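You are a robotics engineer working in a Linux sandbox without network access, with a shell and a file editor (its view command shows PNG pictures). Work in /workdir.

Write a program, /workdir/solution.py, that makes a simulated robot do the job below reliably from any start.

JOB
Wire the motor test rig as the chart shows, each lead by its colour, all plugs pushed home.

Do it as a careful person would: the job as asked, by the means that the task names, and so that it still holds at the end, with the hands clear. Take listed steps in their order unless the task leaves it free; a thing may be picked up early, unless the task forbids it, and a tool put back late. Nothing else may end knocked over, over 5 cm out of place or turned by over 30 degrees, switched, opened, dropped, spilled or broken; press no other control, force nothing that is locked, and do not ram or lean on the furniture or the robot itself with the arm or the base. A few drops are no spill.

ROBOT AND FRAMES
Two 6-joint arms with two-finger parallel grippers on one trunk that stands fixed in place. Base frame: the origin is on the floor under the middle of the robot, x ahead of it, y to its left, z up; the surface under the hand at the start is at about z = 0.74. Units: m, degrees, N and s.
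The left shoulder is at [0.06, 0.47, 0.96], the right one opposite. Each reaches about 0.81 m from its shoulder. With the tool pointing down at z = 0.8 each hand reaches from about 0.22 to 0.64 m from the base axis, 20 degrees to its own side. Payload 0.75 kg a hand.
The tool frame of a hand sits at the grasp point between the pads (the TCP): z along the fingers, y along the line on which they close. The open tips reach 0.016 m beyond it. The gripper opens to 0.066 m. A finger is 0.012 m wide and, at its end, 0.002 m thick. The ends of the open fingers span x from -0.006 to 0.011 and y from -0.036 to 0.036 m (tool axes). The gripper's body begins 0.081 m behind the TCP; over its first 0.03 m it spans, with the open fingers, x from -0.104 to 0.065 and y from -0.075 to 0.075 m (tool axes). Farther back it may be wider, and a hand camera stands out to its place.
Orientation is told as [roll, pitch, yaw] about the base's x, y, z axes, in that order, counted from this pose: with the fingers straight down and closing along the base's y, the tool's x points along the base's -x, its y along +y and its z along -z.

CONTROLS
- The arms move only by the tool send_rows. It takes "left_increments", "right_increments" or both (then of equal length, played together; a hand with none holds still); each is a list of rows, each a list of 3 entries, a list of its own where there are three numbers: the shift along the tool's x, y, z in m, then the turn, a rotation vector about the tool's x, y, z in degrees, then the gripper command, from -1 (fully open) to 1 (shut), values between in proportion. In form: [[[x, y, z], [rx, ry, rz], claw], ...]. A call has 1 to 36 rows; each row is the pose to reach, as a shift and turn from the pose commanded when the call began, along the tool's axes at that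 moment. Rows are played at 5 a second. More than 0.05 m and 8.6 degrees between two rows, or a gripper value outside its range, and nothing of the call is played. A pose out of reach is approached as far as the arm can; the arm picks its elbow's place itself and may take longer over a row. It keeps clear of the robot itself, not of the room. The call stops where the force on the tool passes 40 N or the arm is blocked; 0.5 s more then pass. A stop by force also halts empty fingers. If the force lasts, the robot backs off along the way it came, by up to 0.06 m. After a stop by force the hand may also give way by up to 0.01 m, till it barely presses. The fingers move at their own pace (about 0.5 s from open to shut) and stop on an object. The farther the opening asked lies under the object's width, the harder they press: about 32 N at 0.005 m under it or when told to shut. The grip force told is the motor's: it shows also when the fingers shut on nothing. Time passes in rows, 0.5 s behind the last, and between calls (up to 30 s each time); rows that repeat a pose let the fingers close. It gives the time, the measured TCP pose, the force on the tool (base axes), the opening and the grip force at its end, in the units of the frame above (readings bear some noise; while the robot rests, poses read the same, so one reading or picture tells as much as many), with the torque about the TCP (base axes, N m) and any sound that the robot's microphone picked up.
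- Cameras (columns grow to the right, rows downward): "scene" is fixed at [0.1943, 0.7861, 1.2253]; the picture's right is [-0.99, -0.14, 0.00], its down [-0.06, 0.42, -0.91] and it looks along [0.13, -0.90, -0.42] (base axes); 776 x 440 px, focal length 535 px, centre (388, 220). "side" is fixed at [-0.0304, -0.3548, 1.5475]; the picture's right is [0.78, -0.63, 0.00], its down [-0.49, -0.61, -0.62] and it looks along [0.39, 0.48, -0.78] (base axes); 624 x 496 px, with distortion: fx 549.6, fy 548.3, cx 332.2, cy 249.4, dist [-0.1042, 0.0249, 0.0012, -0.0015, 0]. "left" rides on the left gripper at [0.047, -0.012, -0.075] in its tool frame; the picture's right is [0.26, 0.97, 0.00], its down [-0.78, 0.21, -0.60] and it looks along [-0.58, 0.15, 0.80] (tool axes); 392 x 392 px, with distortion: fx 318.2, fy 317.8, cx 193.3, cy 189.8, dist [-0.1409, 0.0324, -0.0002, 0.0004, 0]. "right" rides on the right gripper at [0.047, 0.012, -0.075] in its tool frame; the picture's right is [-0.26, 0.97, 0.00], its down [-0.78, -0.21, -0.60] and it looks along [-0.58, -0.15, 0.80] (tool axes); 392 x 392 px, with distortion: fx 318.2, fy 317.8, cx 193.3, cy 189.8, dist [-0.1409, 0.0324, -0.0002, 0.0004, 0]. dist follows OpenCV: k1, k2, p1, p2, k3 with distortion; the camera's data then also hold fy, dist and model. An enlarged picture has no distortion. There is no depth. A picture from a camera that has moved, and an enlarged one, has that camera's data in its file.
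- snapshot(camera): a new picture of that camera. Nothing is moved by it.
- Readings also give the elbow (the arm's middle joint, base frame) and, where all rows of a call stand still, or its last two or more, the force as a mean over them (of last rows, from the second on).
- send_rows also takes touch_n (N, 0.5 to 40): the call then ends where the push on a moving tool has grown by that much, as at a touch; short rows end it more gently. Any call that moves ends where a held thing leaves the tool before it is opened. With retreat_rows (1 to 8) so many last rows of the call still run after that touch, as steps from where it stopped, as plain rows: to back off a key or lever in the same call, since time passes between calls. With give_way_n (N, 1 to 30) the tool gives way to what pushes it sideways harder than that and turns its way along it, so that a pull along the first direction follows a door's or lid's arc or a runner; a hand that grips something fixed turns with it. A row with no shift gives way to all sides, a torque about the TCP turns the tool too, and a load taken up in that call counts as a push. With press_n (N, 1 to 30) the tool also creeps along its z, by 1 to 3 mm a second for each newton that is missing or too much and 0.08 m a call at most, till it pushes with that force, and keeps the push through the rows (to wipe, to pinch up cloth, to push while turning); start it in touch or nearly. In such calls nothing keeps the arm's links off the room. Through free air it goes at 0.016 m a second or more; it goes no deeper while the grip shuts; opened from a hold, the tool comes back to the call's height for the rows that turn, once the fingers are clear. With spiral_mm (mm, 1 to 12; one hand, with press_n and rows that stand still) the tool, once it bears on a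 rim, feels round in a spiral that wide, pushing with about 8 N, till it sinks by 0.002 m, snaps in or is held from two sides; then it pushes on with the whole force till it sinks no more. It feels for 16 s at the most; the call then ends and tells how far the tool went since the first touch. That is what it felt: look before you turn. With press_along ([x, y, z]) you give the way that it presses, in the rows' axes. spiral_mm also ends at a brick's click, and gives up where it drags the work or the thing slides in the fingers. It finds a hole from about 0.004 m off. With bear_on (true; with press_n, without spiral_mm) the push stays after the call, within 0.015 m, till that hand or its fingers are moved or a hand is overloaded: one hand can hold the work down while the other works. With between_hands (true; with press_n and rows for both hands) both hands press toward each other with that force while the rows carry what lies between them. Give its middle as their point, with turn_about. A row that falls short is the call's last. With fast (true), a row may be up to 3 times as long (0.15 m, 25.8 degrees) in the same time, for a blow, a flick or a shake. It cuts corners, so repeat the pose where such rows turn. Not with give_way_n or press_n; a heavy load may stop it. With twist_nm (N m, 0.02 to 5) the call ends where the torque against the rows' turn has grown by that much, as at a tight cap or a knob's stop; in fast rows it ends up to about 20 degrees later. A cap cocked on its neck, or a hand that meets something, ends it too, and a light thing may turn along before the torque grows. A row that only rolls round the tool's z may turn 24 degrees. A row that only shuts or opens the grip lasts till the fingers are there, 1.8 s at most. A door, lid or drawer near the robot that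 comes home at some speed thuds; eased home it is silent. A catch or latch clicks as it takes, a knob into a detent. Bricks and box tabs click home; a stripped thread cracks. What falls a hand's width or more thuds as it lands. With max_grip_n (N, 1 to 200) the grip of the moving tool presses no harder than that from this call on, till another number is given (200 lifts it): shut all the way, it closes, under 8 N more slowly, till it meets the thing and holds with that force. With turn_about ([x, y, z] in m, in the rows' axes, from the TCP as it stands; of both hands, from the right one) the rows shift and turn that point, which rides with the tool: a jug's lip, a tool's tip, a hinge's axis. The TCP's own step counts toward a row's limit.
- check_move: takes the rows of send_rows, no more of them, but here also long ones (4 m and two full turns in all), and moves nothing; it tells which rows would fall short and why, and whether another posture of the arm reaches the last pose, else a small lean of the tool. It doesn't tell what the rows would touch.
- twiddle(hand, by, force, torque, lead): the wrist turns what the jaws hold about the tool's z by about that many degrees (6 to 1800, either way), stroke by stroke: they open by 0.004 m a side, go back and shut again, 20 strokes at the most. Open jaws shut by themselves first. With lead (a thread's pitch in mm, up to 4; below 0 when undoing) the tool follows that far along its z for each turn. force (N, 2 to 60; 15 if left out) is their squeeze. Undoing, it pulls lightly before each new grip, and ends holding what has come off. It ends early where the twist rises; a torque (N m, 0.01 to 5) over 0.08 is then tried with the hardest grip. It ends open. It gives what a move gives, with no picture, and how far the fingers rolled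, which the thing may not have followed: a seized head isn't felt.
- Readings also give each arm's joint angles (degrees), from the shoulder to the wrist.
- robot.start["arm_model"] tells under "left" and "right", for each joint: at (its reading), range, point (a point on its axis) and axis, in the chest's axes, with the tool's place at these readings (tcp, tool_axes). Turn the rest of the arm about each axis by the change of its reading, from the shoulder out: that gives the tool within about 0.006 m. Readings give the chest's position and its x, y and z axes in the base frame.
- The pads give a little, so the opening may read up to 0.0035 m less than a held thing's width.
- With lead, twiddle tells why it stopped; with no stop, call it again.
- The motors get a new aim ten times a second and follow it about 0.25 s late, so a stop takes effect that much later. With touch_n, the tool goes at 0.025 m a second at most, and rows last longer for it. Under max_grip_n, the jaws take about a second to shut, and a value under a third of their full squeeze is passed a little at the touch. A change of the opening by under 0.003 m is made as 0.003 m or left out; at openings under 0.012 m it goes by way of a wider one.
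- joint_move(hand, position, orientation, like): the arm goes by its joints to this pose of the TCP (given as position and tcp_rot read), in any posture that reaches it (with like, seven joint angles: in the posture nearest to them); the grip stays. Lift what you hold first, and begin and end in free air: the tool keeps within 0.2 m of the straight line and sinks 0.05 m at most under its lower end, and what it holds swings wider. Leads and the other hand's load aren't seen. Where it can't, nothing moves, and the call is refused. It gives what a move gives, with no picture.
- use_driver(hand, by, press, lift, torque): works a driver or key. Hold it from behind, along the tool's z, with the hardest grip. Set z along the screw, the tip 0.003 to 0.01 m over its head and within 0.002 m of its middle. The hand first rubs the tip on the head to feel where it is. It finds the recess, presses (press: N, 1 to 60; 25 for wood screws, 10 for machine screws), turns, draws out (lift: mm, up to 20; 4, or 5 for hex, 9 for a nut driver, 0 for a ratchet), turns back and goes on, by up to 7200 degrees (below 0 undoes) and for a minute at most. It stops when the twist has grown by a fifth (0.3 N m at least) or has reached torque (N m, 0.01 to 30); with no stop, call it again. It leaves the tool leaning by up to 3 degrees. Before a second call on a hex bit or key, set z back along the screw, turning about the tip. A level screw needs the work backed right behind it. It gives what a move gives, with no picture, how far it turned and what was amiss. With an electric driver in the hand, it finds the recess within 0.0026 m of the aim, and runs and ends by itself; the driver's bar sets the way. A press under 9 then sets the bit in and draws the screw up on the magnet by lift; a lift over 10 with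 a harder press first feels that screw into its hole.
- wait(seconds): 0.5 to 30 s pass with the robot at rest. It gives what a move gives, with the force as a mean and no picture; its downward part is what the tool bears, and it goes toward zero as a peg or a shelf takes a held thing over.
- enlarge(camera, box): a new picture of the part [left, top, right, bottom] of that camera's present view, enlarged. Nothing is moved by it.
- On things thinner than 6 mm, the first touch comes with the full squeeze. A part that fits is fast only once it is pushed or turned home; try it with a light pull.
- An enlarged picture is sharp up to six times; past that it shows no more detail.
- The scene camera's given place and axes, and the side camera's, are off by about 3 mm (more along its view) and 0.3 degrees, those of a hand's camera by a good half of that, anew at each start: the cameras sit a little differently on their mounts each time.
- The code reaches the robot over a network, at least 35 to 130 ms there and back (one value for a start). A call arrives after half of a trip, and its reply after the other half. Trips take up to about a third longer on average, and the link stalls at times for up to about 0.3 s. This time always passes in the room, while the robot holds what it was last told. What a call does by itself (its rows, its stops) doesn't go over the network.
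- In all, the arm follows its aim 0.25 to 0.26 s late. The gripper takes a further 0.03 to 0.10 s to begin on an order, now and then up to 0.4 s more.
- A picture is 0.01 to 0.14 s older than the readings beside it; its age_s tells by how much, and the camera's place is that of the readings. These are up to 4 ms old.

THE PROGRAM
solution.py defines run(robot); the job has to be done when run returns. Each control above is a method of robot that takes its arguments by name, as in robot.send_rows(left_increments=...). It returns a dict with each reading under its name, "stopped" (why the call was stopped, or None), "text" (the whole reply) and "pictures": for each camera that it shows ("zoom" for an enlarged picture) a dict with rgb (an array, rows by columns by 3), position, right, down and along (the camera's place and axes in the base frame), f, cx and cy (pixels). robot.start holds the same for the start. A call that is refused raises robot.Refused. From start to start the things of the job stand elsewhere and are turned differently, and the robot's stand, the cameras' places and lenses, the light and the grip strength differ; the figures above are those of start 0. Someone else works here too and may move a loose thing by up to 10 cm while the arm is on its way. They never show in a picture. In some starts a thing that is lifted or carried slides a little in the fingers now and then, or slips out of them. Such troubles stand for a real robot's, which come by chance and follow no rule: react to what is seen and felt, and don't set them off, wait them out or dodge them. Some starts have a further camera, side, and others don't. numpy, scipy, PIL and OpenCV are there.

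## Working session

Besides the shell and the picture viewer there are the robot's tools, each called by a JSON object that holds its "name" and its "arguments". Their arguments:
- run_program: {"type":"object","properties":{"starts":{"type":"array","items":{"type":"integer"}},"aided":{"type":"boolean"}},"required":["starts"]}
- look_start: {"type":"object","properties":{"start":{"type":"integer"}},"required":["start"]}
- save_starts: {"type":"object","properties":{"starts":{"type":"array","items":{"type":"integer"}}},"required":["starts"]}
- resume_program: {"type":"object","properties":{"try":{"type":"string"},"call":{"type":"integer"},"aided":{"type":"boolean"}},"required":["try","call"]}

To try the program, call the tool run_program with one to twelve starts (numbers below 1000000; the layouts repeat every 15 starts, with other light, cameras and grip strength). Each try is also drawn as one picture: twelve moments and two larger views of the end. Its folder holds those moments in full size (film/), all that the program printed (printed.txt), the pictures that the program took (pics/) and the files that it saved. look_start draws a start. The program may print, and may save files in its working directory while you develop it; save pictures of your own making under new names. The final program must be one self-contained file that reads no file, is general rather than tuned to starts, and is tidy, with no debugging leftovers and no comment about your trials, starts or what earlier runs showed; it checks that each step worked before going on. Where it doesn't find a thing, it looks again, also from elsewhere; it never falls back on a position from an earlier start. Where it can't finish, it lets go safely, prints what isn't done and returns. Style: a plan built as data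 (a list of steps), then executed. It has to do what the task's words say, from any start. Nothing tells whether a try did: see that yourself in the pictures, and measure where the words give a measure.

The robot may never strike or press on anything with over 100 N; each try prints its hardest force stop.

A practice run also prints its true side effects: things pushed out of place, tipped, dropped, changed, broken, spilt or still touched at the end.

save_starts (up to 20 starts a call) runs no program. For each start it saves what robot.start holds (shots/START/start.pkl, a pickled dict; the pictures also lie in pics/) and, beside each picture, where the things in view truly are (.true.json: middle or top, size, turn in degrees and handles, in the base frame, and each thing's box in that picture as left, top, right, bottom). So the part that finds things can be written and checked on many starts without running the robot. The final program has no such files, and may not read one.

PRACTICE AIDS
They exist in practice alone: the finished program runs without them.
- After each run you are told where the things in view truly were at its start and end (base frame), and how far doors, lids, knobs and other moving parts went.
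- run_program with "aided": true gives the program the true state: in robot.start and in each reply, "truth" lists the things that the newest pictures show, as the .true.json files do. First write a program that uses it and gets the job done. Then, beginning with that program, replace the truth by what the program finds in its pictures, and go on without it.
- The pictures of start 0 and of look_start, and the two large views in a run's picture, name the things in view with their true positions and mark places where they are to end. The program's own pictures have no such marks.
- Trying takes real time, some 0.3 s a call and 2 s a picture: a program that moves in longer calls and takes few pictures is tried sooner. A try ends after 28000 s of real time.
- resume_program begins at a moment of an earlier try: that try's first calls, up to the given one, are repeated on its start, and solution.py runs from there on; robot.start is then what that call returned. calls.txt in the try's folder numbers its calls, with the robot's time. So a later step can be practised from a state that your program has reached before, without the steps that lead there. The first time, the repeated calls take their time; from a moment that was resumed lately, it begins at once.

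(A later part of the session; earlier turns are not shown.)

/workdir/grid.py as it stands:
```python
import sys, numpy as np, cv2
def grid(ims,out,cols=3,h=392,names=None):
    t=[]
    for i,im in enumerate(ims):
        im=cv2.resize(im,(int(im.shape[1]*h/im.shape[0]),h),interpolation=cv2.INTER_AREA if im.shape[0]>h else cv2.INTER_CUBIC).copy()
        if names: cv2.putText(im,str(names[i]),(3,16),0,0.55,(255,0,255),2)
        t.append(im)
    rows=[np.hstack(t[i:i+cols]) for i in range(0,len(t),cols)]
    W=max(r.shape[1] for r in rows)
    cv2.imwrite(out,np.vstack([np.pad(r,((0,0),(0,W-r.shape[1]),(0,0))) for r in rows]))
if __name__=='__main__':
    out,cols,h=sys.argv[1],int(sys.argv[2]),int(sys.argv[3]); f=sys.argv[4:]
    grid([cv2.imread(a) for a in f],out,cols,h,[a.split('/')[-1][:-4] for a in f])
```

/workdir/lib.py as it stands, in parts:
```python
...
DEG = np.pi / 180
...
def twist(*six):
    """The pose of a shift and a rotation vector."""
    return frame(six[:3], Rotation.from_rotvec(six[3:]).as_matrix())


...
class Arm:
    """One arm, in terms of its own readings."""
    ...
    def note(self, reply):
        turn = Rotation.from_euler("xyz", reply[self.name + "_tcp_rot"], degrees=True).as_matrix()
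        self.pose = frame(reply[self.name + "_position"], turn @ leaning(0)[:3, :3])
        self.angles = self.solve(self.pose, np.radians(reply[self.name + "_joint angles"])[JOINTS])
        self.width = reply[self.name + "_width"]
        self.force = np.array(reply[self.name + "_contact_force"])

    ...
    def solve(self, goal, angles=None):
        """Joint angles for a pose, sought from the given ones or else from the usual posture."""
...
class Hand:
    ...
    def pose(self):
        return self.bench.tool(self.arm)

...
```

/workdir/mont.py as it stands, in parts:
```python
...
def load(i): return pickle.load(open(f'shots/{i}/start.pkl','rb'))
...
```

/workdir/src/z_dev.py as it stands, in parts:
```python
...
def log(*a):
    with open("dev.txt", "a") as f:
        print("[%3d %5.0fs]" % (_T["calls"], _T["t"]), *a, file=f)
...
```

```bash
cd /workdir; grep -v "   fit\|   go\|   cand\|  press" runs/013_start0/dev.txt | cut -c1-170 | head -150
```

```text
[  6     5s] row [0.465 0.043 0.   ] 0.7020976841560552
[ 36    47s] plan [('black', '0 V'), ('black', 'IN -'), ('red', 'IN +'), ('red', '+12 V'), ('blue', 'M 2'), ('blue', 'OUT B'), ('yellow', 'OUT A'), ('yellow', 'M 1')]
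[ 36    47s] === connect black 0 V
[ 38    55s] choose ('10.0', 'left', 'ease 12', 'tilt 30', array([-3. ,  0. , -1.5])) 18
[ 41    59s]   lying 0.96 tint 0.44 [ 1.6  1.6 -0.4] mm [-0.  -0.7 -0.6] deg z 5.6 TRUE[-3  0 -1] -0
[ 44    61s]   lying 0.98 tint 0.41 [0.2 0.  0.1] mm [-0.1 -0.7  0.1] deg z 5.7 TRUE[-2  0 -1] -0
[ 46    64s]   width 0.011
[ 48    66s]   held 0.97 [-0.5  0.2  1. ] mm [ 0.4 -1.5 -1. ] deg TRUE[-3  0 -2] -0
[ 51    71s]   held 0.82 [0.  0.  0.1] mm [-0.   0.   0.4] deg TRUE[-4 -1 -1] -0
[ 51    71s]   tip [-31.1  -1.2  -0.8] mm [-0.5  0.4  0.6] deg True
[ 54    74s]   held 0.95 [ 0.2  0.  -0.1] mm [-0.  -0.2  0. ] deg TRUE[-3 -1 -1] 0
[ 54    74s]   tip [-13.8  -0.6  -0.5] mm [-0.3  0.1  0. ] deg True
[ 57    75s]   held 0.87 [-0.1 -0.   0.1] mm [ 0.1  0.1 -0. ] deg TRUE[-5 -1 -2] -0
[ 57    75s]   tip [-4.8 -0.   0.1] mm [ 0.   0.3 -0.4] deg True
[ 64    84s] TEXT ['heard: snap']
[ 70    92s]   seated 0 V 0.66 [-2.6 -0.3 -0.1] mm [ 0.9 -0.3  0.3] deg True TRUE[-1 -1 -1] -1
[ 70    92s] === connect black IN -
[ 72    96s] choose ('8.6', 'left', 'ease 10', 'tilt 30', array([-3. ,  0. , -1.5])) 18
[ 75   103s]   lying 0.79 tint 1.00 [ 1.8 -0.3 -1.4] mm [-0.7 -0.4  4. ] deg z 4.6 TRUE[-3 -2 -2] 0
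[ 78   107s]   lying 0.94 tint 1.00 [-0.3  0.2  0.8] mm [-0.7  0.3 -0.1] deg z 5.4 TRUE[-4 -2 -1] 0
[ 80   110s]   width 0.0108
[ 82   113s]   held 0.92 [0.5 0.3 1.5] mm [ 0.  -0.3 -0.2] deg TRUE[-3 -2 -1] 0
[ 85   119s]   held 0.96 [-0.7  0.   0. ] mm [-0.   0.2 -0.3] deg TRUE[-3 -1 -1] 0
[ 85   119s]   tip [-32.1   1.    0.1] mm [ 0.1  0.1 -0. ] deg True
[ 88   121s]   held 0.94 [ 0. -0. -0.] mm [0. 0. 0.] deg TRUE[-3 -1 -1] -1
[ 88   121s]   tip [-12.6  -0.3  -0.5] mm [-0.2  0.1  0.1] deg True
[ 91   123s]   held 0.92 [ 0.1  0.  -0. ] mm [ 0.   0.1 -0. ] deg TRUE[-3 -2 -1] -1
[ 91   123s]   tip [-3.9 -1.  -0. ] mm [-0.4  0.3  0.2] deg True
[ 98   135s] TEXT ['heard: snap']
[104   143s]   seated IN - 0.95 [-2.8 -0.1 -0. ] mm [-0.6 -0.1 -0.2] deg True TRUE[-1 -1 -1] 0
[104   143s] === connect red IN +
[108   149s] choose ('10.0', 'left', 'ease 14', 'tilt 30', array([-3. ,  0. , -1.5])) 18
[111   154s]   lying 0.93 tint 0.62 [ 0.2  1.  -1.2] mm [ 1.  -0.8  0.8] deg z 4.8 TRUE[-4 -1 -2] -0
[114   157s]   lying 0.95 tint 0.80 [ 0.4 -0.1  1.3] mm [-0.6 -0.4 -0.3] deg z 6.1 TRUE[-4 -1 -1] -1
[116   161s]   width 0.011
[118   163s]   held 0.98 [-0.9  0.2  0.6] mm [ 0.1 -1.7 -0.9] deg TRUE[-4  0  0] 0
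[121   168s]   held 0.95 [-0.1  0.   0.1] mm [-0.1 -2.6  0.7] deg TRUE[-3 -2 -2] -0
[121   168s]   tip [-30.1   4.5  -0.4] mm [ 0.6 -2.3  0.8] deg True
[124   170s]   held 0.97 [ 0.  0. -0.] mm [-0.1 -0.1  0.1] deg TRUE[-4 -1 -1] -0
[124   170s]   tip [-11.9   1.5  -2.1] mm [-0.2 -0.2  0.7] deg True
[127   172s]   held 0.94 [ 0.3  0.  -0.2] mm [-0.2 -0.1 -0. ] deg TRUE[-3 -2 -2] -1
[127   172s]   tip [-3.1  1.1 -2.3] mm [0.  0.1 0.4] deg True
[130   174s]   held 0.92 [ 0.  0. -0.] mm [-0.2 -0.1 -0. ] deg TRUE[-3 -2 -2] 0
[130   174s]   tip [-3.  -0.2 -2.2] mm [-0.3  0.   0.2] deg True
[133   176s]   held 0.92 [-0.  0.  0.] mm [-0.   0.1  0. ] deg TRUE[-3 -2 -1] -0
[133   176s]   tip [-3.6  1.3 -2.4] mm [ 0.3  0.2 -0.2] deg True
[136   178s]   held 0.93 [ 0. -0.  0.] mm [-0.  0.  0.] deg TRUE[-3 -2 -2] -0
[136   178s]   tip [-4.8  1.5 -2. ] mm [ 0.4  0.4 -0.1] deg True
[147   192s]   held 0.97 [-0.1 -0.   0.1] mm [-0.  -0.1  0. ] deg TRUE[-4 -1 -3] 0
[147   192s]   tip [-23.6   0.7  -1.6] mm [ 0.2 -0.1  0. ] deg True
[150   194s]   held 0.97 [ 0.1  0.  -0. ] mm [-0.1 -0.1 -0.1] deg TRUE[-3 -1 -2] 0
[150   194s]   tip [-10.5   0.3   2.3] mm [-0.6 -0.3  0.1] deg True
[153   196s]   held 0.95 [-0. -0.  0.] mm [-0.   0.2  0.1] deg TRUE[-3 -2 -2] 0
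[153   196s]   tip [-3.3  0.4 -0. ] mm [-0.1  0.3  0.1] deg True
[160   207s] TEXT ['heard: snap']
[166   214s]   seated IN + 0.97 [-2.8  0.1 -0. ] mm [-1.2 -0.1 -0.3] deg True TRUE[-1 -1 -1] 0
[166   214s] === connect red +12 V
[168   218s] choose ('9.4', 'left', 'ease 16', 'tilt 30', array([-3. ,  0. , -1.5])) 18
[171   223s]   lying 0.97 tint 1.00 [-0.1  2.2 -0.4] mm [ 0.4 -0.6  0.4] deg z 5.6 TRUE[-4  1 -1] -0
[175   227s]   lying 0.96 tint 0.99 [0.1 0.5 0.4] mm [ 0.4 -0.9 -0.1] deg z 6.1 TRUE[-4  1 -1] -0
[177   230s]   width 0.0108
[179   232s]   held 0.96 [-0.8  0.2 -0.3] mm [-0.1 -0.7 -0. ] deg TRUE[-4  1 -1] -1
[182   238s]   held 0.97 [-0.1  0.   0.1] mm [-0.  -0.1  0.4] deg TRUE[-3 -1 -2] 0
[182   238s]   tip [-30.8  -1.1  -0.1] mm [ 0.2  0.1 -0. ] deg True
[185   240s]   held 0.93 [ 0.  0. -0.] mm [-0.  -0.  -0.1] deg TRUE[-3 -1 -2] -1
[185   240s]   tip [-11.7   0.1   0.8] mm [-0.2  0.1  0.3] deg True
[188   242s]   held 0.92 [ 0.2  0.  -0.2] mm [-0.2 -0.1 -0.1] deg TRUE[-4 -1 -2] -0
[188   242s]   tip [-5.  -1.2 -0.5] mm [-0.4  0.3 -0.5] deg True
[196   254s] TEXT ['heard: snap']
[202   262s]   seated +12 V 0.98 [-2.9  0.2  0. ] mm [-1.4 -0.   0.1] deg True TRUE[-1 -1 -1] 0
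[202   262s] === connect blue M 2
[236   346s] choose ('9.0', 'right', 'ease 9', 'tilt 30', array([-3. ,  0. , -1.5])) 18
[241   356s]   lying 0.99 tint 0.53 [ 1.3  0.9 -0.9] mm [-0.3 -1.  -0.5] deg z 5.1 TRUE[-3 -1 -2] 0
[244   359s]   lying 0.95 tint 0.85 [-0.1 -0.1  0.2] mm [ 0.7 -0.4  0.2] deg z 5.3 TRUE[-3 -1 -2] 0
[246   362s]   width 0.0108
[248   364s]   held 0.98 [-2.  -0.2  1.1] mm [ 0.  -2.5  0.6] deg TRUE[-3 -2 -1] 0
[251   368s]   held 0.93 [-0.  0. -0.] mm [0.  0.1 0.1] deg TRUE[-3 -2 -2] 0
[251   368s]   tip [-28.6   4.6   4.7] mm [ 0.7 -0.5  0.2] deg True
[254   370s]   held 0.91 [ 0.2 -0.  -0.1] mm [ 0.  -0.1 -0. ] deg TRUE[-3 -2 -1] 1
[254   370s]   tip [-11.5  -0.4   0.8] mm [ 0.6  0.  -0.4] deg True
[257   372s]   held 0.93 [ 0.2 -0.  -0.1] mm [ 0.3 -0.1 -0.1] deg TRUE[-3 -2 -2] 1
[257   372s]   tip [-2.7 -1.2 -0.5] mm [ 0.4 -0.1 -0.4] deg True
[264   382s] TEXT ['heard: snap']
[270   390s]   seated M 2 0.98 [-3.  0. -0.] mm [ 0.3  0.  -0. ] deg True TRUE[-1 -2 -1] 0
[270   390s] === connect blue OUT B
[293   440s] choose ('8.5', 'right', 'ease 10', 'tilt 25', array([-3. ,  0. , -1.9])) 18
[296   446s]   lying 0.93 tint 0.37 [ 0.4  0.6 -0.4] mm [ 0.6 -0.1 -0.4] deg z 5.6 TRUE[-4 -1 -1] -0
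[301   451s]   lying 0.97 tint 0.31 [ 0.2 -0.   0.1] mm [0.7 0.  0.1] deg z 5.7 TRUE[-4 -1 -1] -0
[304   455s]   width 0.0108
[306   457s]   held 1.00 [-1.7 -0.1 -0.8] mm [-0.1 -0.7  0.4] deg TRUE[-5 -1 -2] 0
[309   462s]   held 1.00 [-0.1  0.  -0.1] mm [0.  0.  0.2] deg TRUE[-4 -1 -2] 0
[309   462s]   tip [-29.4   1.5   1.3] mm [-0.1 -0.1  0.1] deg True
[312   464s]   held 0.95 [ 0.3 -0.  -0.2] mm [-0.1 -0.2  0. ] deg TRUE[-3 -1 -2] -0
[312   464s]   tip [-10.8   1.2   1.4] mm [ 0.6 -0.3 -0. ] deg True
[315   466s]   held 0.99 [ 0. -0. -0.] mm [ 0.  -0.  -0.1] deg TRUE[-3 -2 -1] -0
[315   466s]   tip [-3.8  0.6  0.4] mm [ 0.1  0.3 -0.1] deg True
[321   477s] TEXT ['heard: snap']
[327   484s]   seated OUT B 0.99 [-3.2  0.1 -0. ] mm [ 0.9  0.1 -0. ] deg True TRUE[-1 -1 -1] -0
[327   484s] === connect yellow OUT A
[329   488s] choose ('-2.4', 'right', 'ease 6', 'tilt 30', array([-3. ,  0. , -1.5])) 18
[332   494s]   lying 0.94 tint 0.55 [ 0.6 -0.  -0.6] mm [-0.2 -0.9 -0.7] deg z 5.4 TRUE[-4 -1 -2] -1
[335   497s]   lying 0.90 tint 0.64 [0.1 0.2 0. ] mm [ 0.3 -0.8  0. ] deg z 5.4 TRUE[-4 -1 -2] -0
[337   501s]   width 0.011
[339   503s]   held 0.88 [-3.  -0.1 -0.1] mm [ 0.7 -0.8  0.6] deg TRUE[-4 -1 -2] -0
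[342   510s] FAILED connect ['yellow', 'OUT A'] the right arm does not get there
[344   512s] TEXT ['heard: pop']
[345   514s] Traceback (most recent call last):
  File "solution.py", line 1085, in execute
    step(job, *arguments)
    ~~~~^^^^^^^^^^^^^^^^^
  File "solution.py", line 1040, in connect
    hand.carry(self.bench.socket(name) @ level(-PLUG_TIP - 0.03, 0, 0), via_y)
    ~~~~~~~~~~^^^^^^^^^^^^^^^^^^^^^^^^^^^^^^^^^^^^^^^^^^^^^^^^^^^^^^^^^^^^^^^^
  File "solution.py", line 821, in carry
    self.move_plug(raised(clear, CARRY_HEIGHT), level(min(clear[0, 3], x), y, CARRY_HEIGHT, yaw_of(goal)),
    ~~~~~~~~~~~~~~^^^^^^^^^^^^^^^^^^^^^^^^^^^^^^^^^^^^^^^^^^^^^^^^^^^^^^^^^^^^^^^^^^^^^^^^^^^^^^^^^^^^^^^^
                   level(x, y, CARRY_HEIGHT, yaw_of(goal)), level(x, goal[1, 3], CARRY_HEIGHT, yaw_of(goal)), goal,
                   ^^^^^^^^^^^^^^^^^^^^^^^^^^^^^^^^^^^^^^^^^^^^^^^^^^^^^^^^^^^^^^^^^^^^^^^^^^^^^^^^^^^^^^^^^^^^^^^^
                   stride=0.02)
                   ^^^^^^^^^^^^
  File "solution.py", line 766, in move_plug
    self.go(*[pose @ inv(self.held) for pose in poses], **options)
    ~~~~~~~^^^^^^^^^^^^^^^^^^^^^^^^^^^^^^^^^^^^^^^^^^^^^^^^^^^^^^^
  File "solution.py", line 759, in go
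    raise Failed("the %s arm does not get there" % self.arm.name)
<run_path>.Failed: the right arm does not get there

During handling of the above exception, another exception occurred:

Traceback (most recent call last):
  File "solution.py", line 1171, in run
    _run(_Spy(robot))
    ~~~~^^^^^^^^^^^^^
  File "solution.py", line 1102, in run
    execute(job, plan + [(Job.park,)])
    ~~~~~~~^^^^^^^^^^^^^^^^^^^^^^^^^^^
  File "solution.py", line 1090, in execute
    job.recover()
    ~~~~~~~~~~~^^
  File "solution.py", line 1054, in recover
    hand.lay_down(level(min(x, -0.11), y, PLUG_HALF, yaw_of(hand.pose @ hand.held)))
    ~~~~~~~~~~~~~^^^^^^^^^^^^^^^^^^^^^^^^^^^^^^^^^^^^^^^^^^^^^^^^^^^^^^^^^^^^^^^^^^^
  File "solution.py", line 879, in lay_down
    self.move_plug(raised(self.pose @ self.held, 0.03), raised(spot, 0.03), stride=0.02)
    ~~~~~~~~~~~~~~^^^^^^^^^^^^^^^^^^^^^^^^^^^^^^^^^^^^^^^^^^^^^^^^^^^^^^^^^^^^^^^^^^^^^^
  File "solution.py", line 766, in move_plug
    self.go(*[pose @ inv(self.held) for pose in poses], **options)
    ~~~~~~~^^^^^^^^^^^^^^^^^^^^^^^^^^^^^^^^^^^^^^^^^^^^^^^^^^^^^^^
  File "solution.py", line 759, in go
    raise Failed("the %s arm does not get there" % self.arm.name)
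```

View /workdir/runs/013_start0/film.png

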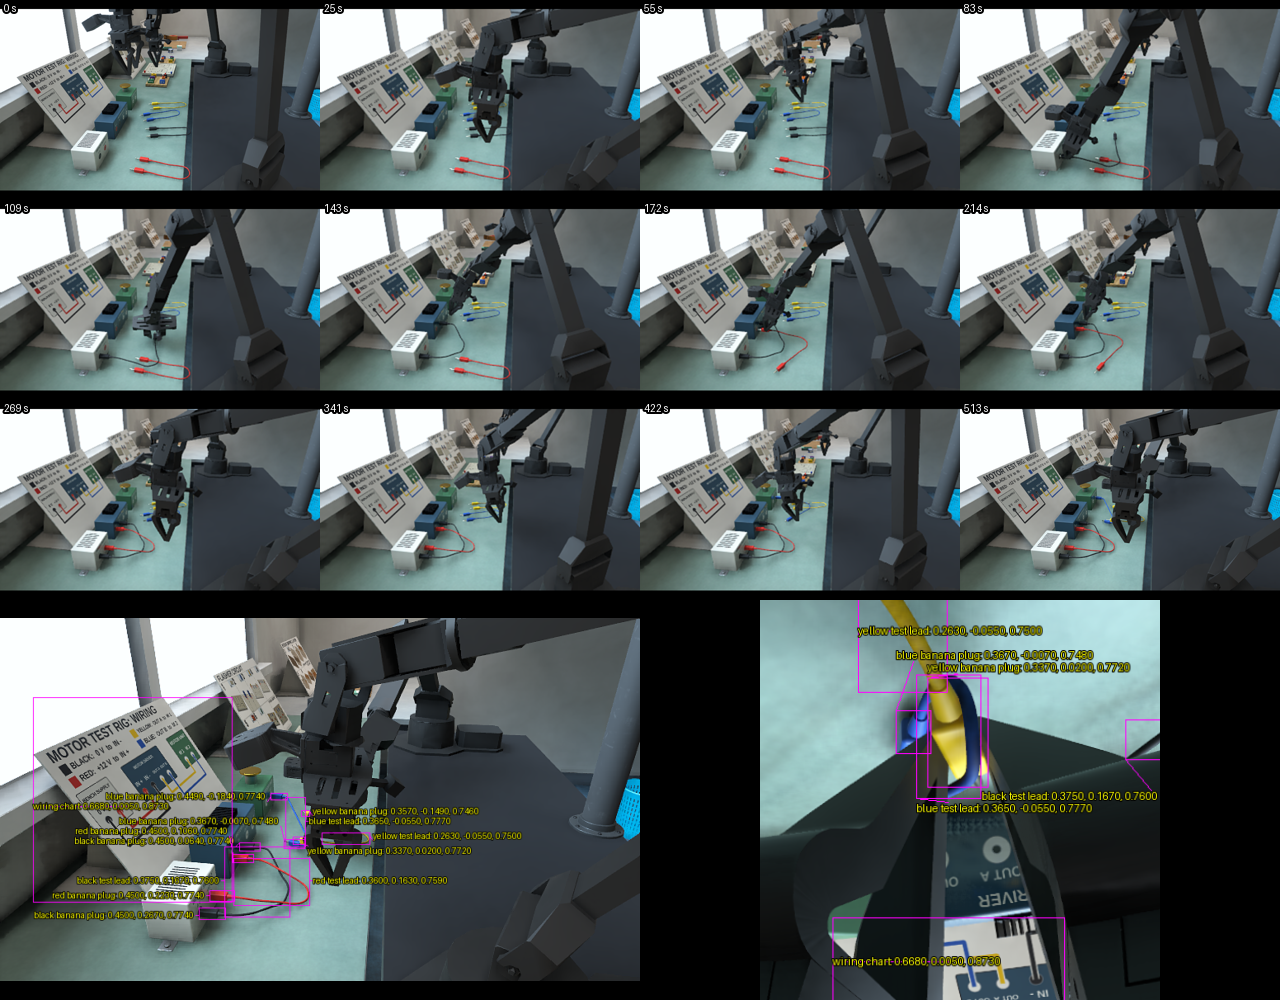

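```bash
cd /workdir && R=runs/013_start0; ls $R/pics | grep png | tail -12; python3 grid.py v/a.png 4 392 $R/pics/32[6-9]*.png $R/pics/33*.png; grep -n "cand\|=== " $R/dev.txt | sed -n '/blue M 2/,$p' | cut -c1-150 | head -40; sed -n '/=== connect red IN/,/snap/p' $R/dev.txt | grep press | cut -c1-150
```

```text
350_right.png
351_zoom.png
353_right.png
354_zoom.png
366_right.png
367_zoom.png
369_right.png
371_right.png
372_zoom.png
375_right.png
376_zoom.png
380_zoom.png
344:[202   262s] === connect blue M 2
347:[205   270s]    cand blue [ -91.5 -120. ] 28 blob 0.51 [0.63 0.69] TRUE[-15  -7  -1] 179
348:[205   270s]    cand blue [-117.  -75.] 28 blob 0.50 [0.43 0.52] TRUE[-17  -9  -1] 179
349:[205   270s]    cand blue [-196.5 -175.5] -156 blob 0.37 [0.26 0.28] TRUE[-121  -60   -1] -4
350:[205   270s]    cand blue [-217.5 -133.5] -144 blob 0.34 [0.39 0.33] TRUE[-112  -68   -1] -172
353:[207   272s]    cand blue [ -79.5 -112.5] 28 blob 0.70 [0.85 0.69 0.78 0.78] TRUE[-5 -1 -1] 0
354:[207   272s]    cand blue [-117.  -75.] 28 blob 0.48 [0.43 0.52 0.55 0.61] TRUE[-15  -8  -1] 179
355:[207   272s]    cand blue [-196.5 -175.5] -156 blob 0.35 [0.26 0.28 0.1  0.17] TRUE[-121  -60   -1] -4
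356:[207   272s]    cand blue [-217.5 -133.5] -144 blob 0.33 [0.39 0.33 0.42 0.3 ] TRUE[-111  -68   -1] -169
359:[209   276s]    cand blue [ -79.5 -111. ] 32 blob 0.55 [0.9  0.72 0.75 0.69 0.93 0.78] TRUE[-5 -2 -1] 1
360:[209   276s]    cand blue [-117.  -75.] 28 blob 0.48 [ 0.43  0.52  0.55  0.61  0.   -0.1 ] TRUE[-15  -8  -1] 179
361:[209   276s]    cand blue [-187.5 -175.5] -148 blob 0.34 [0.15 0.3  0.14 0.09 0.39 0.53] TRUE[-109  -60   -1] -1
362:[209   276s]    cand blue [-217.5 -133.5] -144 blob 0.32 [0.39 0.33 0.42 0.3 ] TRUE[-111  -67   -1] -169
365:[212   285s]    cand blue [ -79.5 -111. ] 32 blob 0.55 [0.9  0.72 0.75 0.69 0.93 0.78] TRUE[-5 -2 -1] 1
366:[212   285s]    cand blue [-117.  -75.] 28 blob 0.48 [ 0.43  0.52  0.55  0.61  0.   -0.1 ] TRUE[-15  -8  -1] 179
367:[212   285s]    cand blue [-187.5 -175.5] -148 blob 0.34 [0.15 0.3  0.14 0.09 0.39 0.53] TRUE[-109  -60   -1] -1
368:[212   285s]    cand blue [-217.5 -133.5] -144 blob 0.32 [0.39 0.33 0.42 0.3 ] TRUE[-111  -68   -1] -169
371:[215   292s]    cand blue [ -79.5 -111. ] 32 blob 0.55 [0.9  0.72 0.75 0.69 0.93 0.78] TRUE[-5 -2 -1] 1
372:[215   292s]    cand blue [-117.  -75.] 28 blob 0.48 [ 0.43  0.52  0.55  0.61  0.   -0.1 ] TRUE[-15  -8  -1] 179
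373:[215   292s]    cand blue [-217.5 -133.5] -144 blob 0.32 [0.39 0.33 0.42 0.3 ] TRUE[-111  -67   -1] -169
374:[215   292s]    cand blue [-193.5 -177. ] -152 blob 0.32 [0.24 0.27 0.14 0.12 0.22 0.28] TRUE[-117  -61   -1] -0
377:[218   298s]    cand blue [ -79.5 -111. ] 32 blob 0.55 [0.9  0.72 0.75 0.69 0.93 0.78] TRUE[-5 -2 -1] 1
378:[218   298s]    cand blue [-117.  -75.] 28 blob 0.48 [ 0.43  0.52  0.55  0.61  0.   -0.1 ] TRUE[-15  -8  -1] 179
379:[218   298s]    cand blue [-217.5 -133.5] -144 blob 0.32 [0.39 0.33 0.42 0.3 ] TRUE[-111  -68   -1] -169
380:[218   298s]    cand blue [-193.5 -177. ] -152 blob 0.32 [0.24 0.27 0.14 0.12 0.22 0.28] TRUE[-117  -61   -1] -0
383:[220   302s]    cand blue [ -79.5 -111. ] 32 blob 0.55 [0.9  0.72 0.75 0.69 0.93 0.78] TRUE[-5 -2 -1] 1
384:[220   302s]    cand blue [-117.  -75.] 28 blob 0.48 [ 0.43  0.52  0.55  0.61  0.   -0.1 ] TRUE[-15  -8  -1] 179
385:[220   302s]    cand blue [-217.5 -133.5] -144 blob 0.32 [0.39 0.33 0.42 0.3 ] TRUE[-111  -67   -1] -169
386:[220   302s]    cand blue [-193.5 -177. ] -152 blob 0.32 [0.24 0.27 0.14 0.12 0.22 0.28] TRUE[-117  -61   -1] -0
389:[222   308s]    cand blue [ -81.  -112.5] 32 blob 0.66 [0.93 0.72 0.71 0.71 0.95 0.8  0.78 0.78] TRUE[-5 -2 -1] 0
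390:[222   308s]    cand blue [-117.  -75.] 28 blob 0.50 [ 0.43  0.52  0.55  0.61  0.   -0.1   0.67  0.61] TRUE[-15  -8  -1] 1
391:[222   308s]    cand blue [-193.5 -177. ] -152 blob 0.32 [0.24 0.27 0.14 0.12 0.22 0.28] TRUE[-117  -61   -1] -0
392:[222   308s]    cand blue [-216.  -130.5] -148 blob 0.31 [ 0.27  0.44  0.35  0.33  0.13 -0.1 ] TRUE[-111  -64   -1] 7
395:[225   316s]    cand blue [ -79.5 -111. ] 32 blob 0.57 [0.9  0.72 0.75 0.69 0.93 0.78 0.78 0.81 0.92 0.77] TRUE[-5 -1 -1] 1
396:[225   316s]    cand blue [-117.  -75.] 28 blob 0.49 [ 0.43  0.52  0.55  0.61  0.   -0.1   0.67  0.61  0.5   0.49] TRUE[-15  -8  -1] 1
397:[225   316s]    cand blue [-193.5 -177. ] -152 blob 0.31 [0.24 0.27 0.14 0.12 0.22 0.28 0.23 0.18] TRUE[-117  -60   -1] -0
398:[225   316s]    cand blue [-216.  -130.5] -148 blob 0.30 [ 0.27  0.44  0.35  0.33  0.13 -0.1   0.2   0.26] TRUE[-111  -63   -1] 7
401:[228   325s]    cand blue [ -79.5 -111. ] 32 blob 0.57 [0.9  0.72 0.75 0.69 0.93 0.78 0.78 0.81 0.92 0.77] TRUE[-5 -1 -1] 1
402:[228   325s]    cand blue [-117.  -75.] 28 blob 0.49 [ 0.43  0.52  0.55  0.61  0.   -0.1   0.67  0.61  0.5   0.49] TRUE[-15  -8  -1] 1
403:[228   325s]    cand blue [-193.5 -177. ] -152 blob 0.31 [0.24 0.27 0.14 0.12 0.22 0.28 0.23 0.18] TRUE[-117  -60   -1] -0
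[139   182s]   press 2 [ 0.9 -3.4  3.1] mm [-0.5 -0.1 -0.2] deg [-5.9  2.6  3.2] 0.0108 False
[140   183s]   press 4 [ 0.9 -3.5  3. ] mm [-0.4 -0.  -0.4] deg [-6.6  2.1  2.1] 0.0108 False
[141   185s]   press 7 [ 1.1 -3.5  2.9] mm [-0.2  0.  -0.5] deg [-10.4   1.1   3.8] 0.0108 False
[142   186s]   press 10 [ 1.1 -3.4  2.8] mm [-0.4 -0.  -0.2] deg [-13.9   1.2   3.8] 0.0108 False
[143   188s]   press 5.0 [ 1.  -3.6  2.7] mm [-0.5 -0.1  0.1] deg [-9.9  1.   3.5] 0.0108 False
[144   190s]   press 0.5 [ 0.9 -3.8  2.3] mm [-0.5 -0.1  0. ] deg [-4.   0.2  2.3] 0.0108 False
[155   199s]   press 2 [ 4.4 -0.4 -0.3] mm [-0.   0.1 -0. ] deg [-2.1  0.4 -1.6] 0.0108 False
[156   200s]   press 4 [ 5.5 -0.3 -0.1] mm [-0.  -0.  -0.2] deg [-5.4  1.3 -0.4] 0.0108 False
[157   202s]   press 7 [ 6.7 -0.3 -0.3] mm [-0.1  0.1 -0.3] deg [-8.3  1.5 -0.9] 0.0108 False
[158   203s]   press 10 [10.7 -0.1 -0.1] mm [-0.1 -0.2 -0.2] deg [-8.6 -0.7 -4.1] 0.0108 False
[159   205s]   press 14 [12.4 -0.2 -0.1] mm [ 0.  -0.1 -0.4] deg [-12.3   1.3  -2. ] 0.0108 False
```

View /workdir/v/a.png

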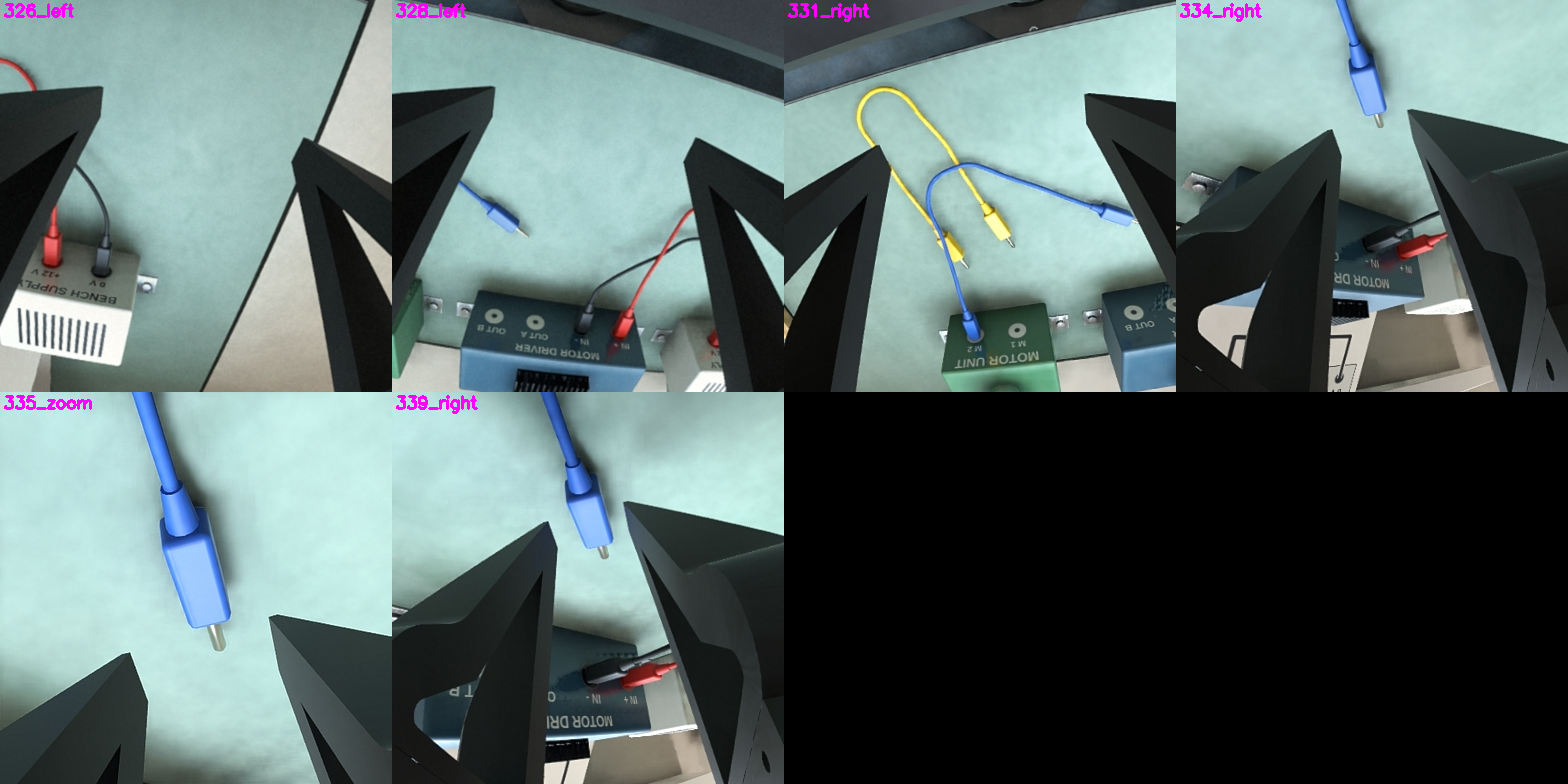

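```bash
cd /workdir && R=runs/013_start0; python3 grid.py v/a.png 4 392 $R/pics/366*.png $R/pics/369*.png $R/pics/37*.png $R/pics/38*.png $R/tops/329.png; sed -n '/=== connect red IN/,/press 2 /p' $R/dev.txt | grep "  go\|tip" | cut -c1-170 | tail -16; tail -40 $R/dev.txt | grep "go \|TEXT" | cut -c1-170; sed -n '/=== connect yellow/,$p' $R/dev.txt | grep "  go" | cut -c1-170
```

```text
[115   160s]    go left [-141.7  192.2   20.9] miss [-0.7  1.8 -0.3] mm [0.3 0.2 0.2] deg [ 56.  23. 136. -91.  21. 137.] [-0.4  1.6  1.3]
[117   163s]    go left [-140.8  190.7   49.7] miss [-2.2  2.2 -0.6] mm [0.5 0.2 0.1] deg [ 56.  17. 136. -78.  22. 121.] [ 0.7 -0.9 -2.8]
[119   168s]    go left [-68.6  65.7  48.3] miss [-0.8 -4.3  0.7] mm [-0.6 -0.2 -0.1] deg [ 57.  35.  99. -43.  37.  91.] [-1.9  1.7  1.6]
[121   168s]   tip [-30.1   4.5  -0.4] mm [ 0.6 -2.3  0.8] deg True
[122   170s]    go left [-49.8  65.8  48.5] miss [-0.4 -1.2  2.1] mm [ 0.1  0.  -0.5] deg [ 55.  37.  95. -37.  37.  83.] [-2.4  2.3  0.7]
[124   170s]   tip [-11.9   1.5  -2.1] mm [-0.2 -0.2  0.7] deg True
[125   172s]    go left [-41.8  65.8  48.6] miss [-0.4 -1.   1.8] mm [-0.3 -0.3 -0.4] deg [ 54.  38.  93. -35.  38.  80.] [-1.5  2.4  0.4]
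[127   172s]   tip [-3.1  1.1 -2.3] mm [0.  0.1 0.4] deg True
[128   174s]    go left [-42.   65.7  48.8] miss [-0.9  0.2  2.2] mm [ 0.2 -0.1 -0.2] deg [ 54.  38.  93. -35.  38.  80.] [ 1.  -3.1 -1.2]
[130   174s]   tip [-3.  -0.2 -2.2] mm [-0.3  0.   0.2] deg True
[131   176s]    go left [-42.1  65.6  48.8] miss [-0.5 -1.1  2.4] mm [-0.3 -0.1  0.3] deg [ 54.  38.  93. -35.  38.  79.] [ 2.5 -2.2 -1.5]
[133   176s]   tip [-3.6  1.3 -2.4] mm [ 0.3  0.2 -0.2] deg True
[134   178s]    go left [-42.   65.6  48.8] miss [ 0.8 -1.3  1.7] mm [-0.4 -0.3  0.2] deg [ 54.  37.  94. -35.  38.  79.] [ 1.3 -1.7 -2.1]
[136   178s]   tip [-4.8  1.5 -2. ] mm [ 0.4  0.4 -0.1] deg True
[137   179s]    go left [-42.1  65.6  48.8] miss [ 1.1  0.3 -0.4] mm [-0.  -0.1 -0.1] deg [ 54.  37.  94. -35.  38.  80.] [ 1.  -2.  -1.6]
[138   181s]    go left [-36.1  65.6  48.8] miss [ 0.8  3.4 -4.1] mm [0.5 0.2 0. ] deg [ 54.  37.  92. -35.  38.  78.] [-4.6  3.   0.4]
[328   488s]    go right [-170.  -203.3  170. ] miss [ 2.5 -2.7 -4.2] mm [-0.9  0.3 -0. ] deg [ 50.  14. 101.   9.  69.  48.] [ 1.1  1.8 -0.2]
[330   494s]    go right [-151.1 -191.6   72.7] miss [-3.2  0.1 -5.6] mm [-0.9  0.6  0.2] deg [ 61.  17. 127. -59.  22.  97.] [0.1 0.9 0.9]
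[333   497s]    go right [-132.7 -185.2   39.2] miss [-0.   2.4  0.6] mm [-0.1 -0.4  0.3] deg [ 59.  25. 124. -66.  19. 105.] [-1.7 -3.1  0.6]
[336   499s]    go right [-122.1 -181.5   20.2] miss [-2.6 -0.2 -0.7] mm [-0.2 -0.1  0.1] deg [ 58.  29. 121. -72.  18. 110.] [-1.2 -0.7  1.7]
[338   503s]    go right [-118.4 -181.8   49.7] miss [-1.3 -0.7 -0.3] mm [-0.1  0.2  0.2] deg [ 58.  25. 121. -61.  20.  97.] [ 1.1  1.8 -1.9]
[340   508s]    go right [-66.7 -23.7  48.9] miss [-14.9  17.2   5.5] mm [ 1.4 -0.4  2.5] deg [ 62.  53.  65. -32.  55.  84.] [ -3.  -10.3   1.7]
[341   509s]    go right [-66.7 -23.7  48.9] miss [-8.3  8.5  4.7] mm [0.9 0.  1.1] deg [ 63.  53.  64. -33.  54.  84.] [-1.  -9.9 -0.9]
[342   510s]    go right [-66.7 -23.7  48.9] miss [-7.8  6.4  4.6] mm [ 0.4 -0.1  0.7] deg [ 63.  53.  65. -32.  54.  84.] [ 2.9 -8.7 -1.5]
[343   511s]    go right [-115.7  -30.2   44.9] miss [-28.9  11.1  -6. ] mm [-0.3  1.9  0.9] deg [ 66.  47.  74. -37.  51.  92.] [14.8 -1.3 -2.7]
[344   512s]    go right [-115.7  -30.2   44.9] miss [10.9  2.4  1.2] mm [ 0.8 -0.6  0.6] deg [ 70.  48.  75. -34.  53.  93.] [  5.3 -17.3  -0.2]
[345   514s]    go right [-115.7  -30.2   44.9] miss [ 17.2 -10.2  -1.5] mm [-0.3 -0.3 -1.7] deg [ 71.  48.  74. -34.  52.  92.] [  2.7 -15.6  -0.3]
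```

View /workdir/v/a.png

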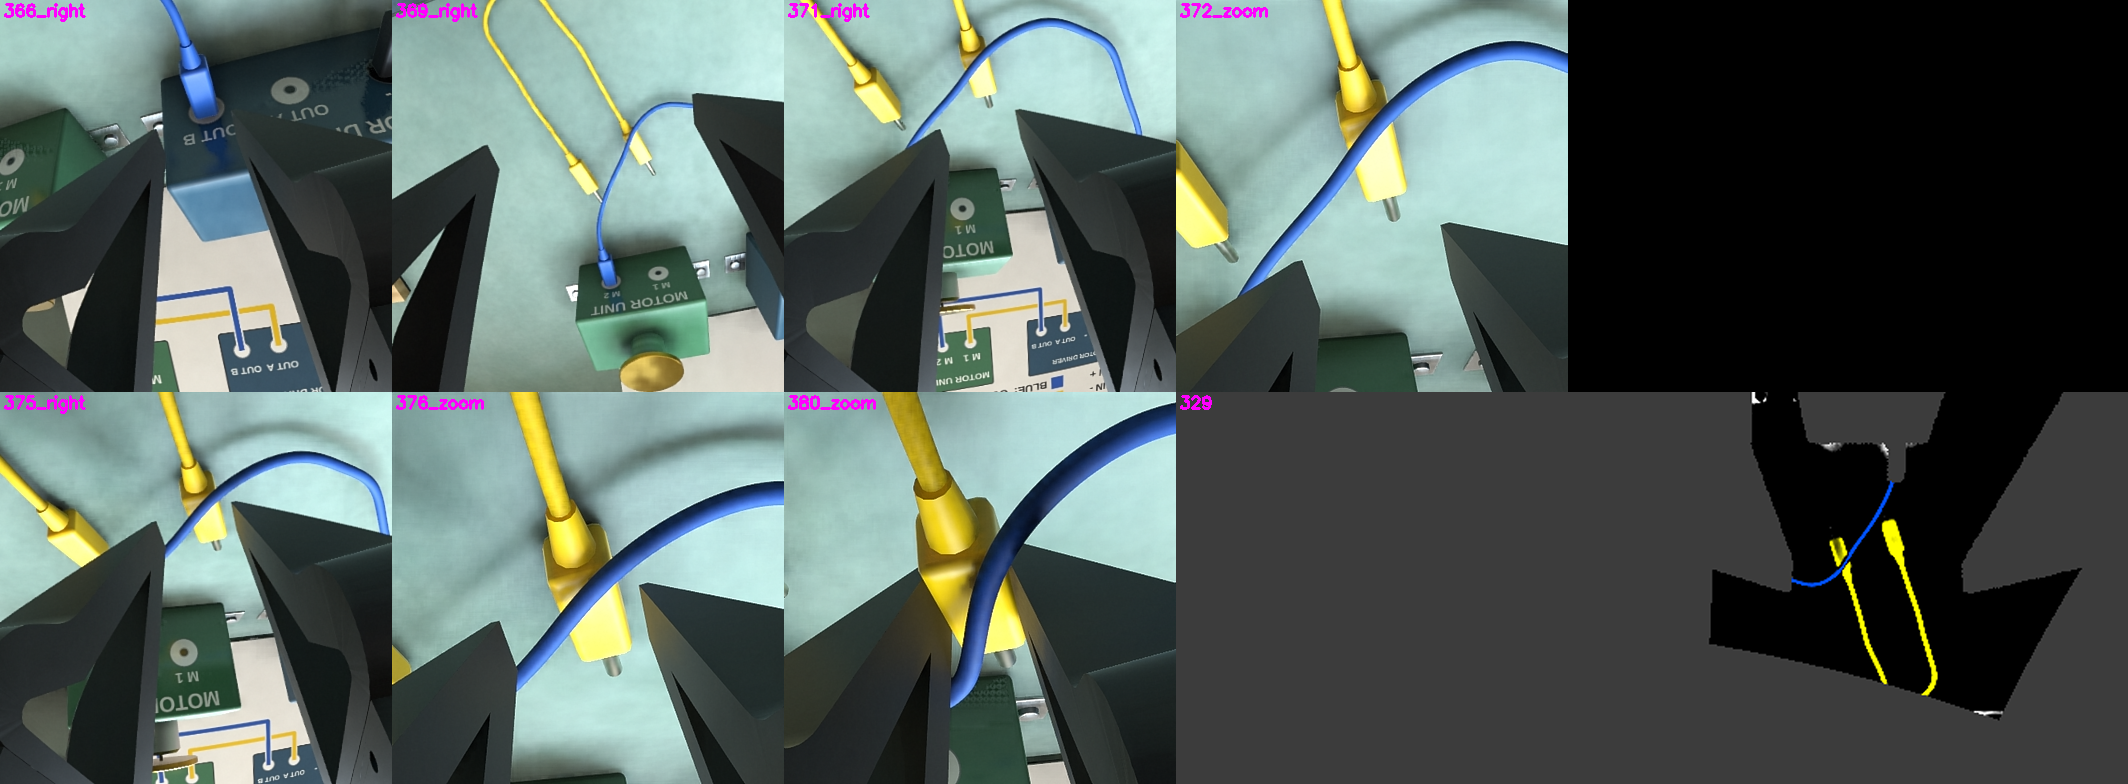

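```bash
cd /workdir && cat > lagan.py <<'EOF'
from lib import *
import pickle,sys
np.set_printoptions(precision=2,suppress=True,linewidth=170)
d=pickle.load(open(sys.argv[1]+'/log.pkl','rb'))
class R: start=d['start']
name=sys.argv[2]; a=Arm(R,name); cmd=a.pose.copy(); prev=a.angles.copy(); pc=prev.copy()
lo,hi=int(sys.argv[3]),int(sys.argv[4])
for i,(n,k,o) in enumerate(d['log'],1):
    if n=='send_rows' and name+'_increments' in k:
        r=k[name+'_increments'][-1]; cmd=cmd@twist(*r[0],*np.radians(r[1]))
        a.note(o); qc=a.solve(cmd,a.angles)
        if lo<=i<=hi: print(i,'moved',(a.angles-prev)/DEG,' cmd',(qc-pc)/DEG,' lag',(qc-a.angles)/DEG)
        prev=a.angles.copy(); pc=qc
EOF
python3 lagan.py runs/013_start0 left 108 156;python3 lagan.py runs/013_start0 right 238 258
```

```text
109 moved [ 28.24  10.97  17.83 -73.19 -40.75  85.45]  cmd [ 28.98  11.96  17.99 -73.37 -41.11  86.47]  lag [ 0.23  0.53  0.55 -0.64 -0.43  0.89]
112 moved [ -2.42   9.06  -2.75 -14.24  -2.91  13.75]  cmd [ -2.99   9.03  -3.18 -14.57  -2.89  14.05]  lag [-0.34  0.51  0.12 -0.97 -0.41  1.19]
115 moved [-1.84  4.4  -1.52 -8.72 -1.27  7.57]  cmd [-1.84  4.44 -1.64 -8.31 -1.08  6.88]  lag [-0.33  0.55 -0.   -0.56 -0.22  0.5 ]
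116 moved [-0.08  0.08 -0.04  0.11 -0.06 -0.24]  cmd [ 0. -0. -0.  0. -0. -0.]  lag [-0.26  0.47  0.03 -0.67 -0.15  0.74]
117 moved [ -0.17  -5.94  -0.16  13.63   0.57 -14.97]  cmd [  0.03  -7.08   0.15  14.79   0.91 -16.01]  lag [-0.06 -0.67  0.34  0.49  0.19 -0.29]
119 moved [  1.65  17.73 -36.53  34.85  15.01 -30.83]  cmd [  1.66  18.91 -37.16  34.03  14.47 -29.61]  lag [-0.05  0.5  -0.3  -0.32 -0.35  0.93]
122 moved [-2.76  1.57 -4.05  5.82  0.19 -7.95]  cmd [-3.02  1.34 -4.13  6.58  0.48 -9.31]  lag [-0.3   0.27 -0.37  0.43 -0.05 -0.43]
125 moved [-0.9   0.82 -1.93  1.52  0.92 -2.86]  cmd [-0.9   0.69 -1.61  1.28  0.5  -2.81]  lag [-0.3   0.14 -0.05  0.18 -0.47 -0.39]
128 moved [ 0.02  0.01 -0.02  0.08 -0.22 -0.13]  cmd [ 0.54 -1.05  0.63 -0.02 -0.01 -0.27]  lag [ 0.21 -0.92  0.59  0.08 -0.26 -0.53]
131 moved [ 0.01 -0.01  0.06  0.02  0.32 -0.7 ]  cmd [ 0.15 -0.29  0.05  0.05  0.46 -0.32]  lag [ 0.35 -1.2   0.59  0.12 -0.12 -0.14]
134 moved [ 0.12 -0.13  0.07  0.16  0.22 -0.04]  cmd [ 0.18 -0.25  0.01 -0.25  0.07  0.62]  lag [ 0.41 -1.33  0.53 -0.29 -0.26  0.52]
137 moved [ 0.21 -0.21 -0.02 -0.27  0.    0.67]  cmd [ 0.08 -0.14 -0.02 -0.39 -0.24  0.54]  lag [ 0.28 -1.26  0.52 -0.41 -0.51  0.39]
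138 moved [-0.47  0.19 -1.18  0.49  0.   -1.07]  cmd [-1.16  1.56 -1.74  0.75 -0.02 -1.59]  lag [-0.42  0.11 -0.03 -0.15 -0.54 -0.13]
139 moved [-0.01  0.1   0.04  0.06 -0.09 -0.19]  cmd [-0.75  0.28 -0.09 -0.25  0.11 -0.12]  lag [-1.15  0.3  -0.16 -0.46 -0.33 -0.06]
140 moved [-0.05 -0.02 -0.01  0.2  -0.02 -0.47]  cmd [-0.48 -0.07 -0.06 -0.26 -0.05  0.05]  lag [-1.58  0.24 -0.22 -0.92 -0.37  0.47]
141 moved [ 0.02  0.09 -0.16 -0.01  0.22 -0.09]  cmd [-0.77 -0.07 -0.17 -0.36 -0.06  0.  ]  lag [-2.37  0.08 -0.23 -1.27 -0.65  0.56]
142 moved [ 0.    0.02 -0.01 -0.   -0.03  0.37]  cmd [-0.79 -0.05 -0.21 -0.34 -0.05 -0.04]  lag [-3.16  0.02 -0.44 -1.61 -0.67  0.16]
143 moved [ 0.05  0.02  0.06 -0.2  -0.12  0.49]  cmd [1.28 0.11 0.29 0.59 0.1  0.01]  lag [-1.92  0.11 -0.2  -0.82 -0.45 -0.33]
144 moved [ 0.04  0.09 -0.07 -0.03  0.06 -0.02]  cmd [1.26 0.   0.45 0.45 0.06 0.19]  lag [-0.7   0.03  0.32 -0.33 -0.45 -0.11]
145 moved [ 2.34 -1.76  4.45 -2.11 -0.59  4.38]  cmd [ 3.32 -3.06  5.01 -2.17 -0.78  5.11]  lag [ 0.27 -1.27  0.89 -0.39 -0.64  0.62]
148 moved [-1.48  0.36 -1.65  1.1  -0.1  -2.22]  cmd [-1.8   1.78 -2.69  1.49  0.48 -2.93]  lag [-0.05  0.15 -0.15 -0.   -0.06 -0.09]
151 moved [-0.77  1.01 -1.65  0.94  0.66 -2.02]  cmd [-0.87  1.06 -1.7   0.89  0.78 -1.85]  lag [-0.16  0.2  -0.2  -0.06  0.05  0.08]
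154 moved [-0.41  0.71 -1.37  0.07  0.73 -1.02]  cmd [-0.53  0.53 -0.91 -0.35  0.17 -0.66]  lag [-0.28  0.02  0.26 -0.48 -0.5   0.43]
155 moved [-0.23  0.09 -0.05  0.14 -0.49 -0.04]  cmd [-0.63  0.01 -0.35  0.04 -0.38 -0.22]  lag [-0.67 -0.07 -0.03 -0.57 -0.39  0.24]
156 moved [-0.12  0.02 -0.02 -0.11 -0.16 -0.2 ]  cmd [-0.67  0.1  -0.41 -0.12  0.01 -0.29]  lag [-1.23  0.02 -0.42 -0.58 -0.23  0.15]
238 moved [ 28.93  56.18 -22.13 -40.27 -51.1   38.56]  cmd [ 29.35  56.84 -22.68 -39.28 -51.69  38.5 ]  lag [ 0.42  0.83 -0.68  0.36  0.2  -0.15]
239 moved [ 0.71  0.45 -1.25 -0.6   0.16  0.79]  cmd [ 0.64  0.25 -1.22 -0.01  0.01  0.4 ]  lag [ 0.35  0.63 -0.65  0.95  0.06 -0.54]
242 moved [-1.21  7.38 -4.98 -4.19 -1.97  4.25]  cmd [-1.79  7.16 -4.56 -4.67 -2.31  4.51]  lag [-0.23  0.41 -0.23  0.47 -0.28 -0.27]
245 moved [-0.9   3.67 -2.51 -2.59 -1.67  1.69]  cmd [-0.87  3.87 -2.64 -2.5  -1.59  1.66]  lag [-0.2   0.61 -0.37  0.56 -0.2  -0.31]
246 moved [-0.03  0.09 -0.34  0.49 -0.02 -0.47]  cmd [ 0.  0.  0. -0. -0.  0.]  lag [-0.16  0.52 -0.03  0.07 -0.18  0.16]
247 moved [  0.01  -3.28  -0.2   10.13   3.35 -10.78]  cmd [  0.04  -4.94  -0.01   9.43   3.35 -10.09]  lag [-0.13 -1.13  0.16 -0.64 -0.17  0.85]
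249 moved [-6.51 -7.03 10.83 -9.14  7.6  30.62]  cmd [-6.87 -5.46 10.61 -8.89  7.43 30.29]  lag [-0.49  0.44 -0.05 -0.38 -0.35  0.52]
252 moved [-2.52  1.63 -2.39  2.19 -0.28 -3.89]  cmd [-2.28  1.82 -2.82  2.51  0.34 -4.6 ]  lag [-0.26  0.63 -0.47 -0.06  0.27 -0.19]
255 moved [-0.81  0.96 -1.49  0.45  0.41 -1.65]  cmd [-0.89  0.87 -1.52  0.98  0.52 -2.17]  lag [-0.34  0.54 -0.51  0.47  0.38 -0.7 ]
258 moved [-0.61  0.49 -1.25  2.03  0.39 -2.76]  cmd [-0.55  0.55 -1.18  1.22  0.5  -2.23]  lag [-0.28  0.6  -0.44 -0.34  0.49 -0.17]
```

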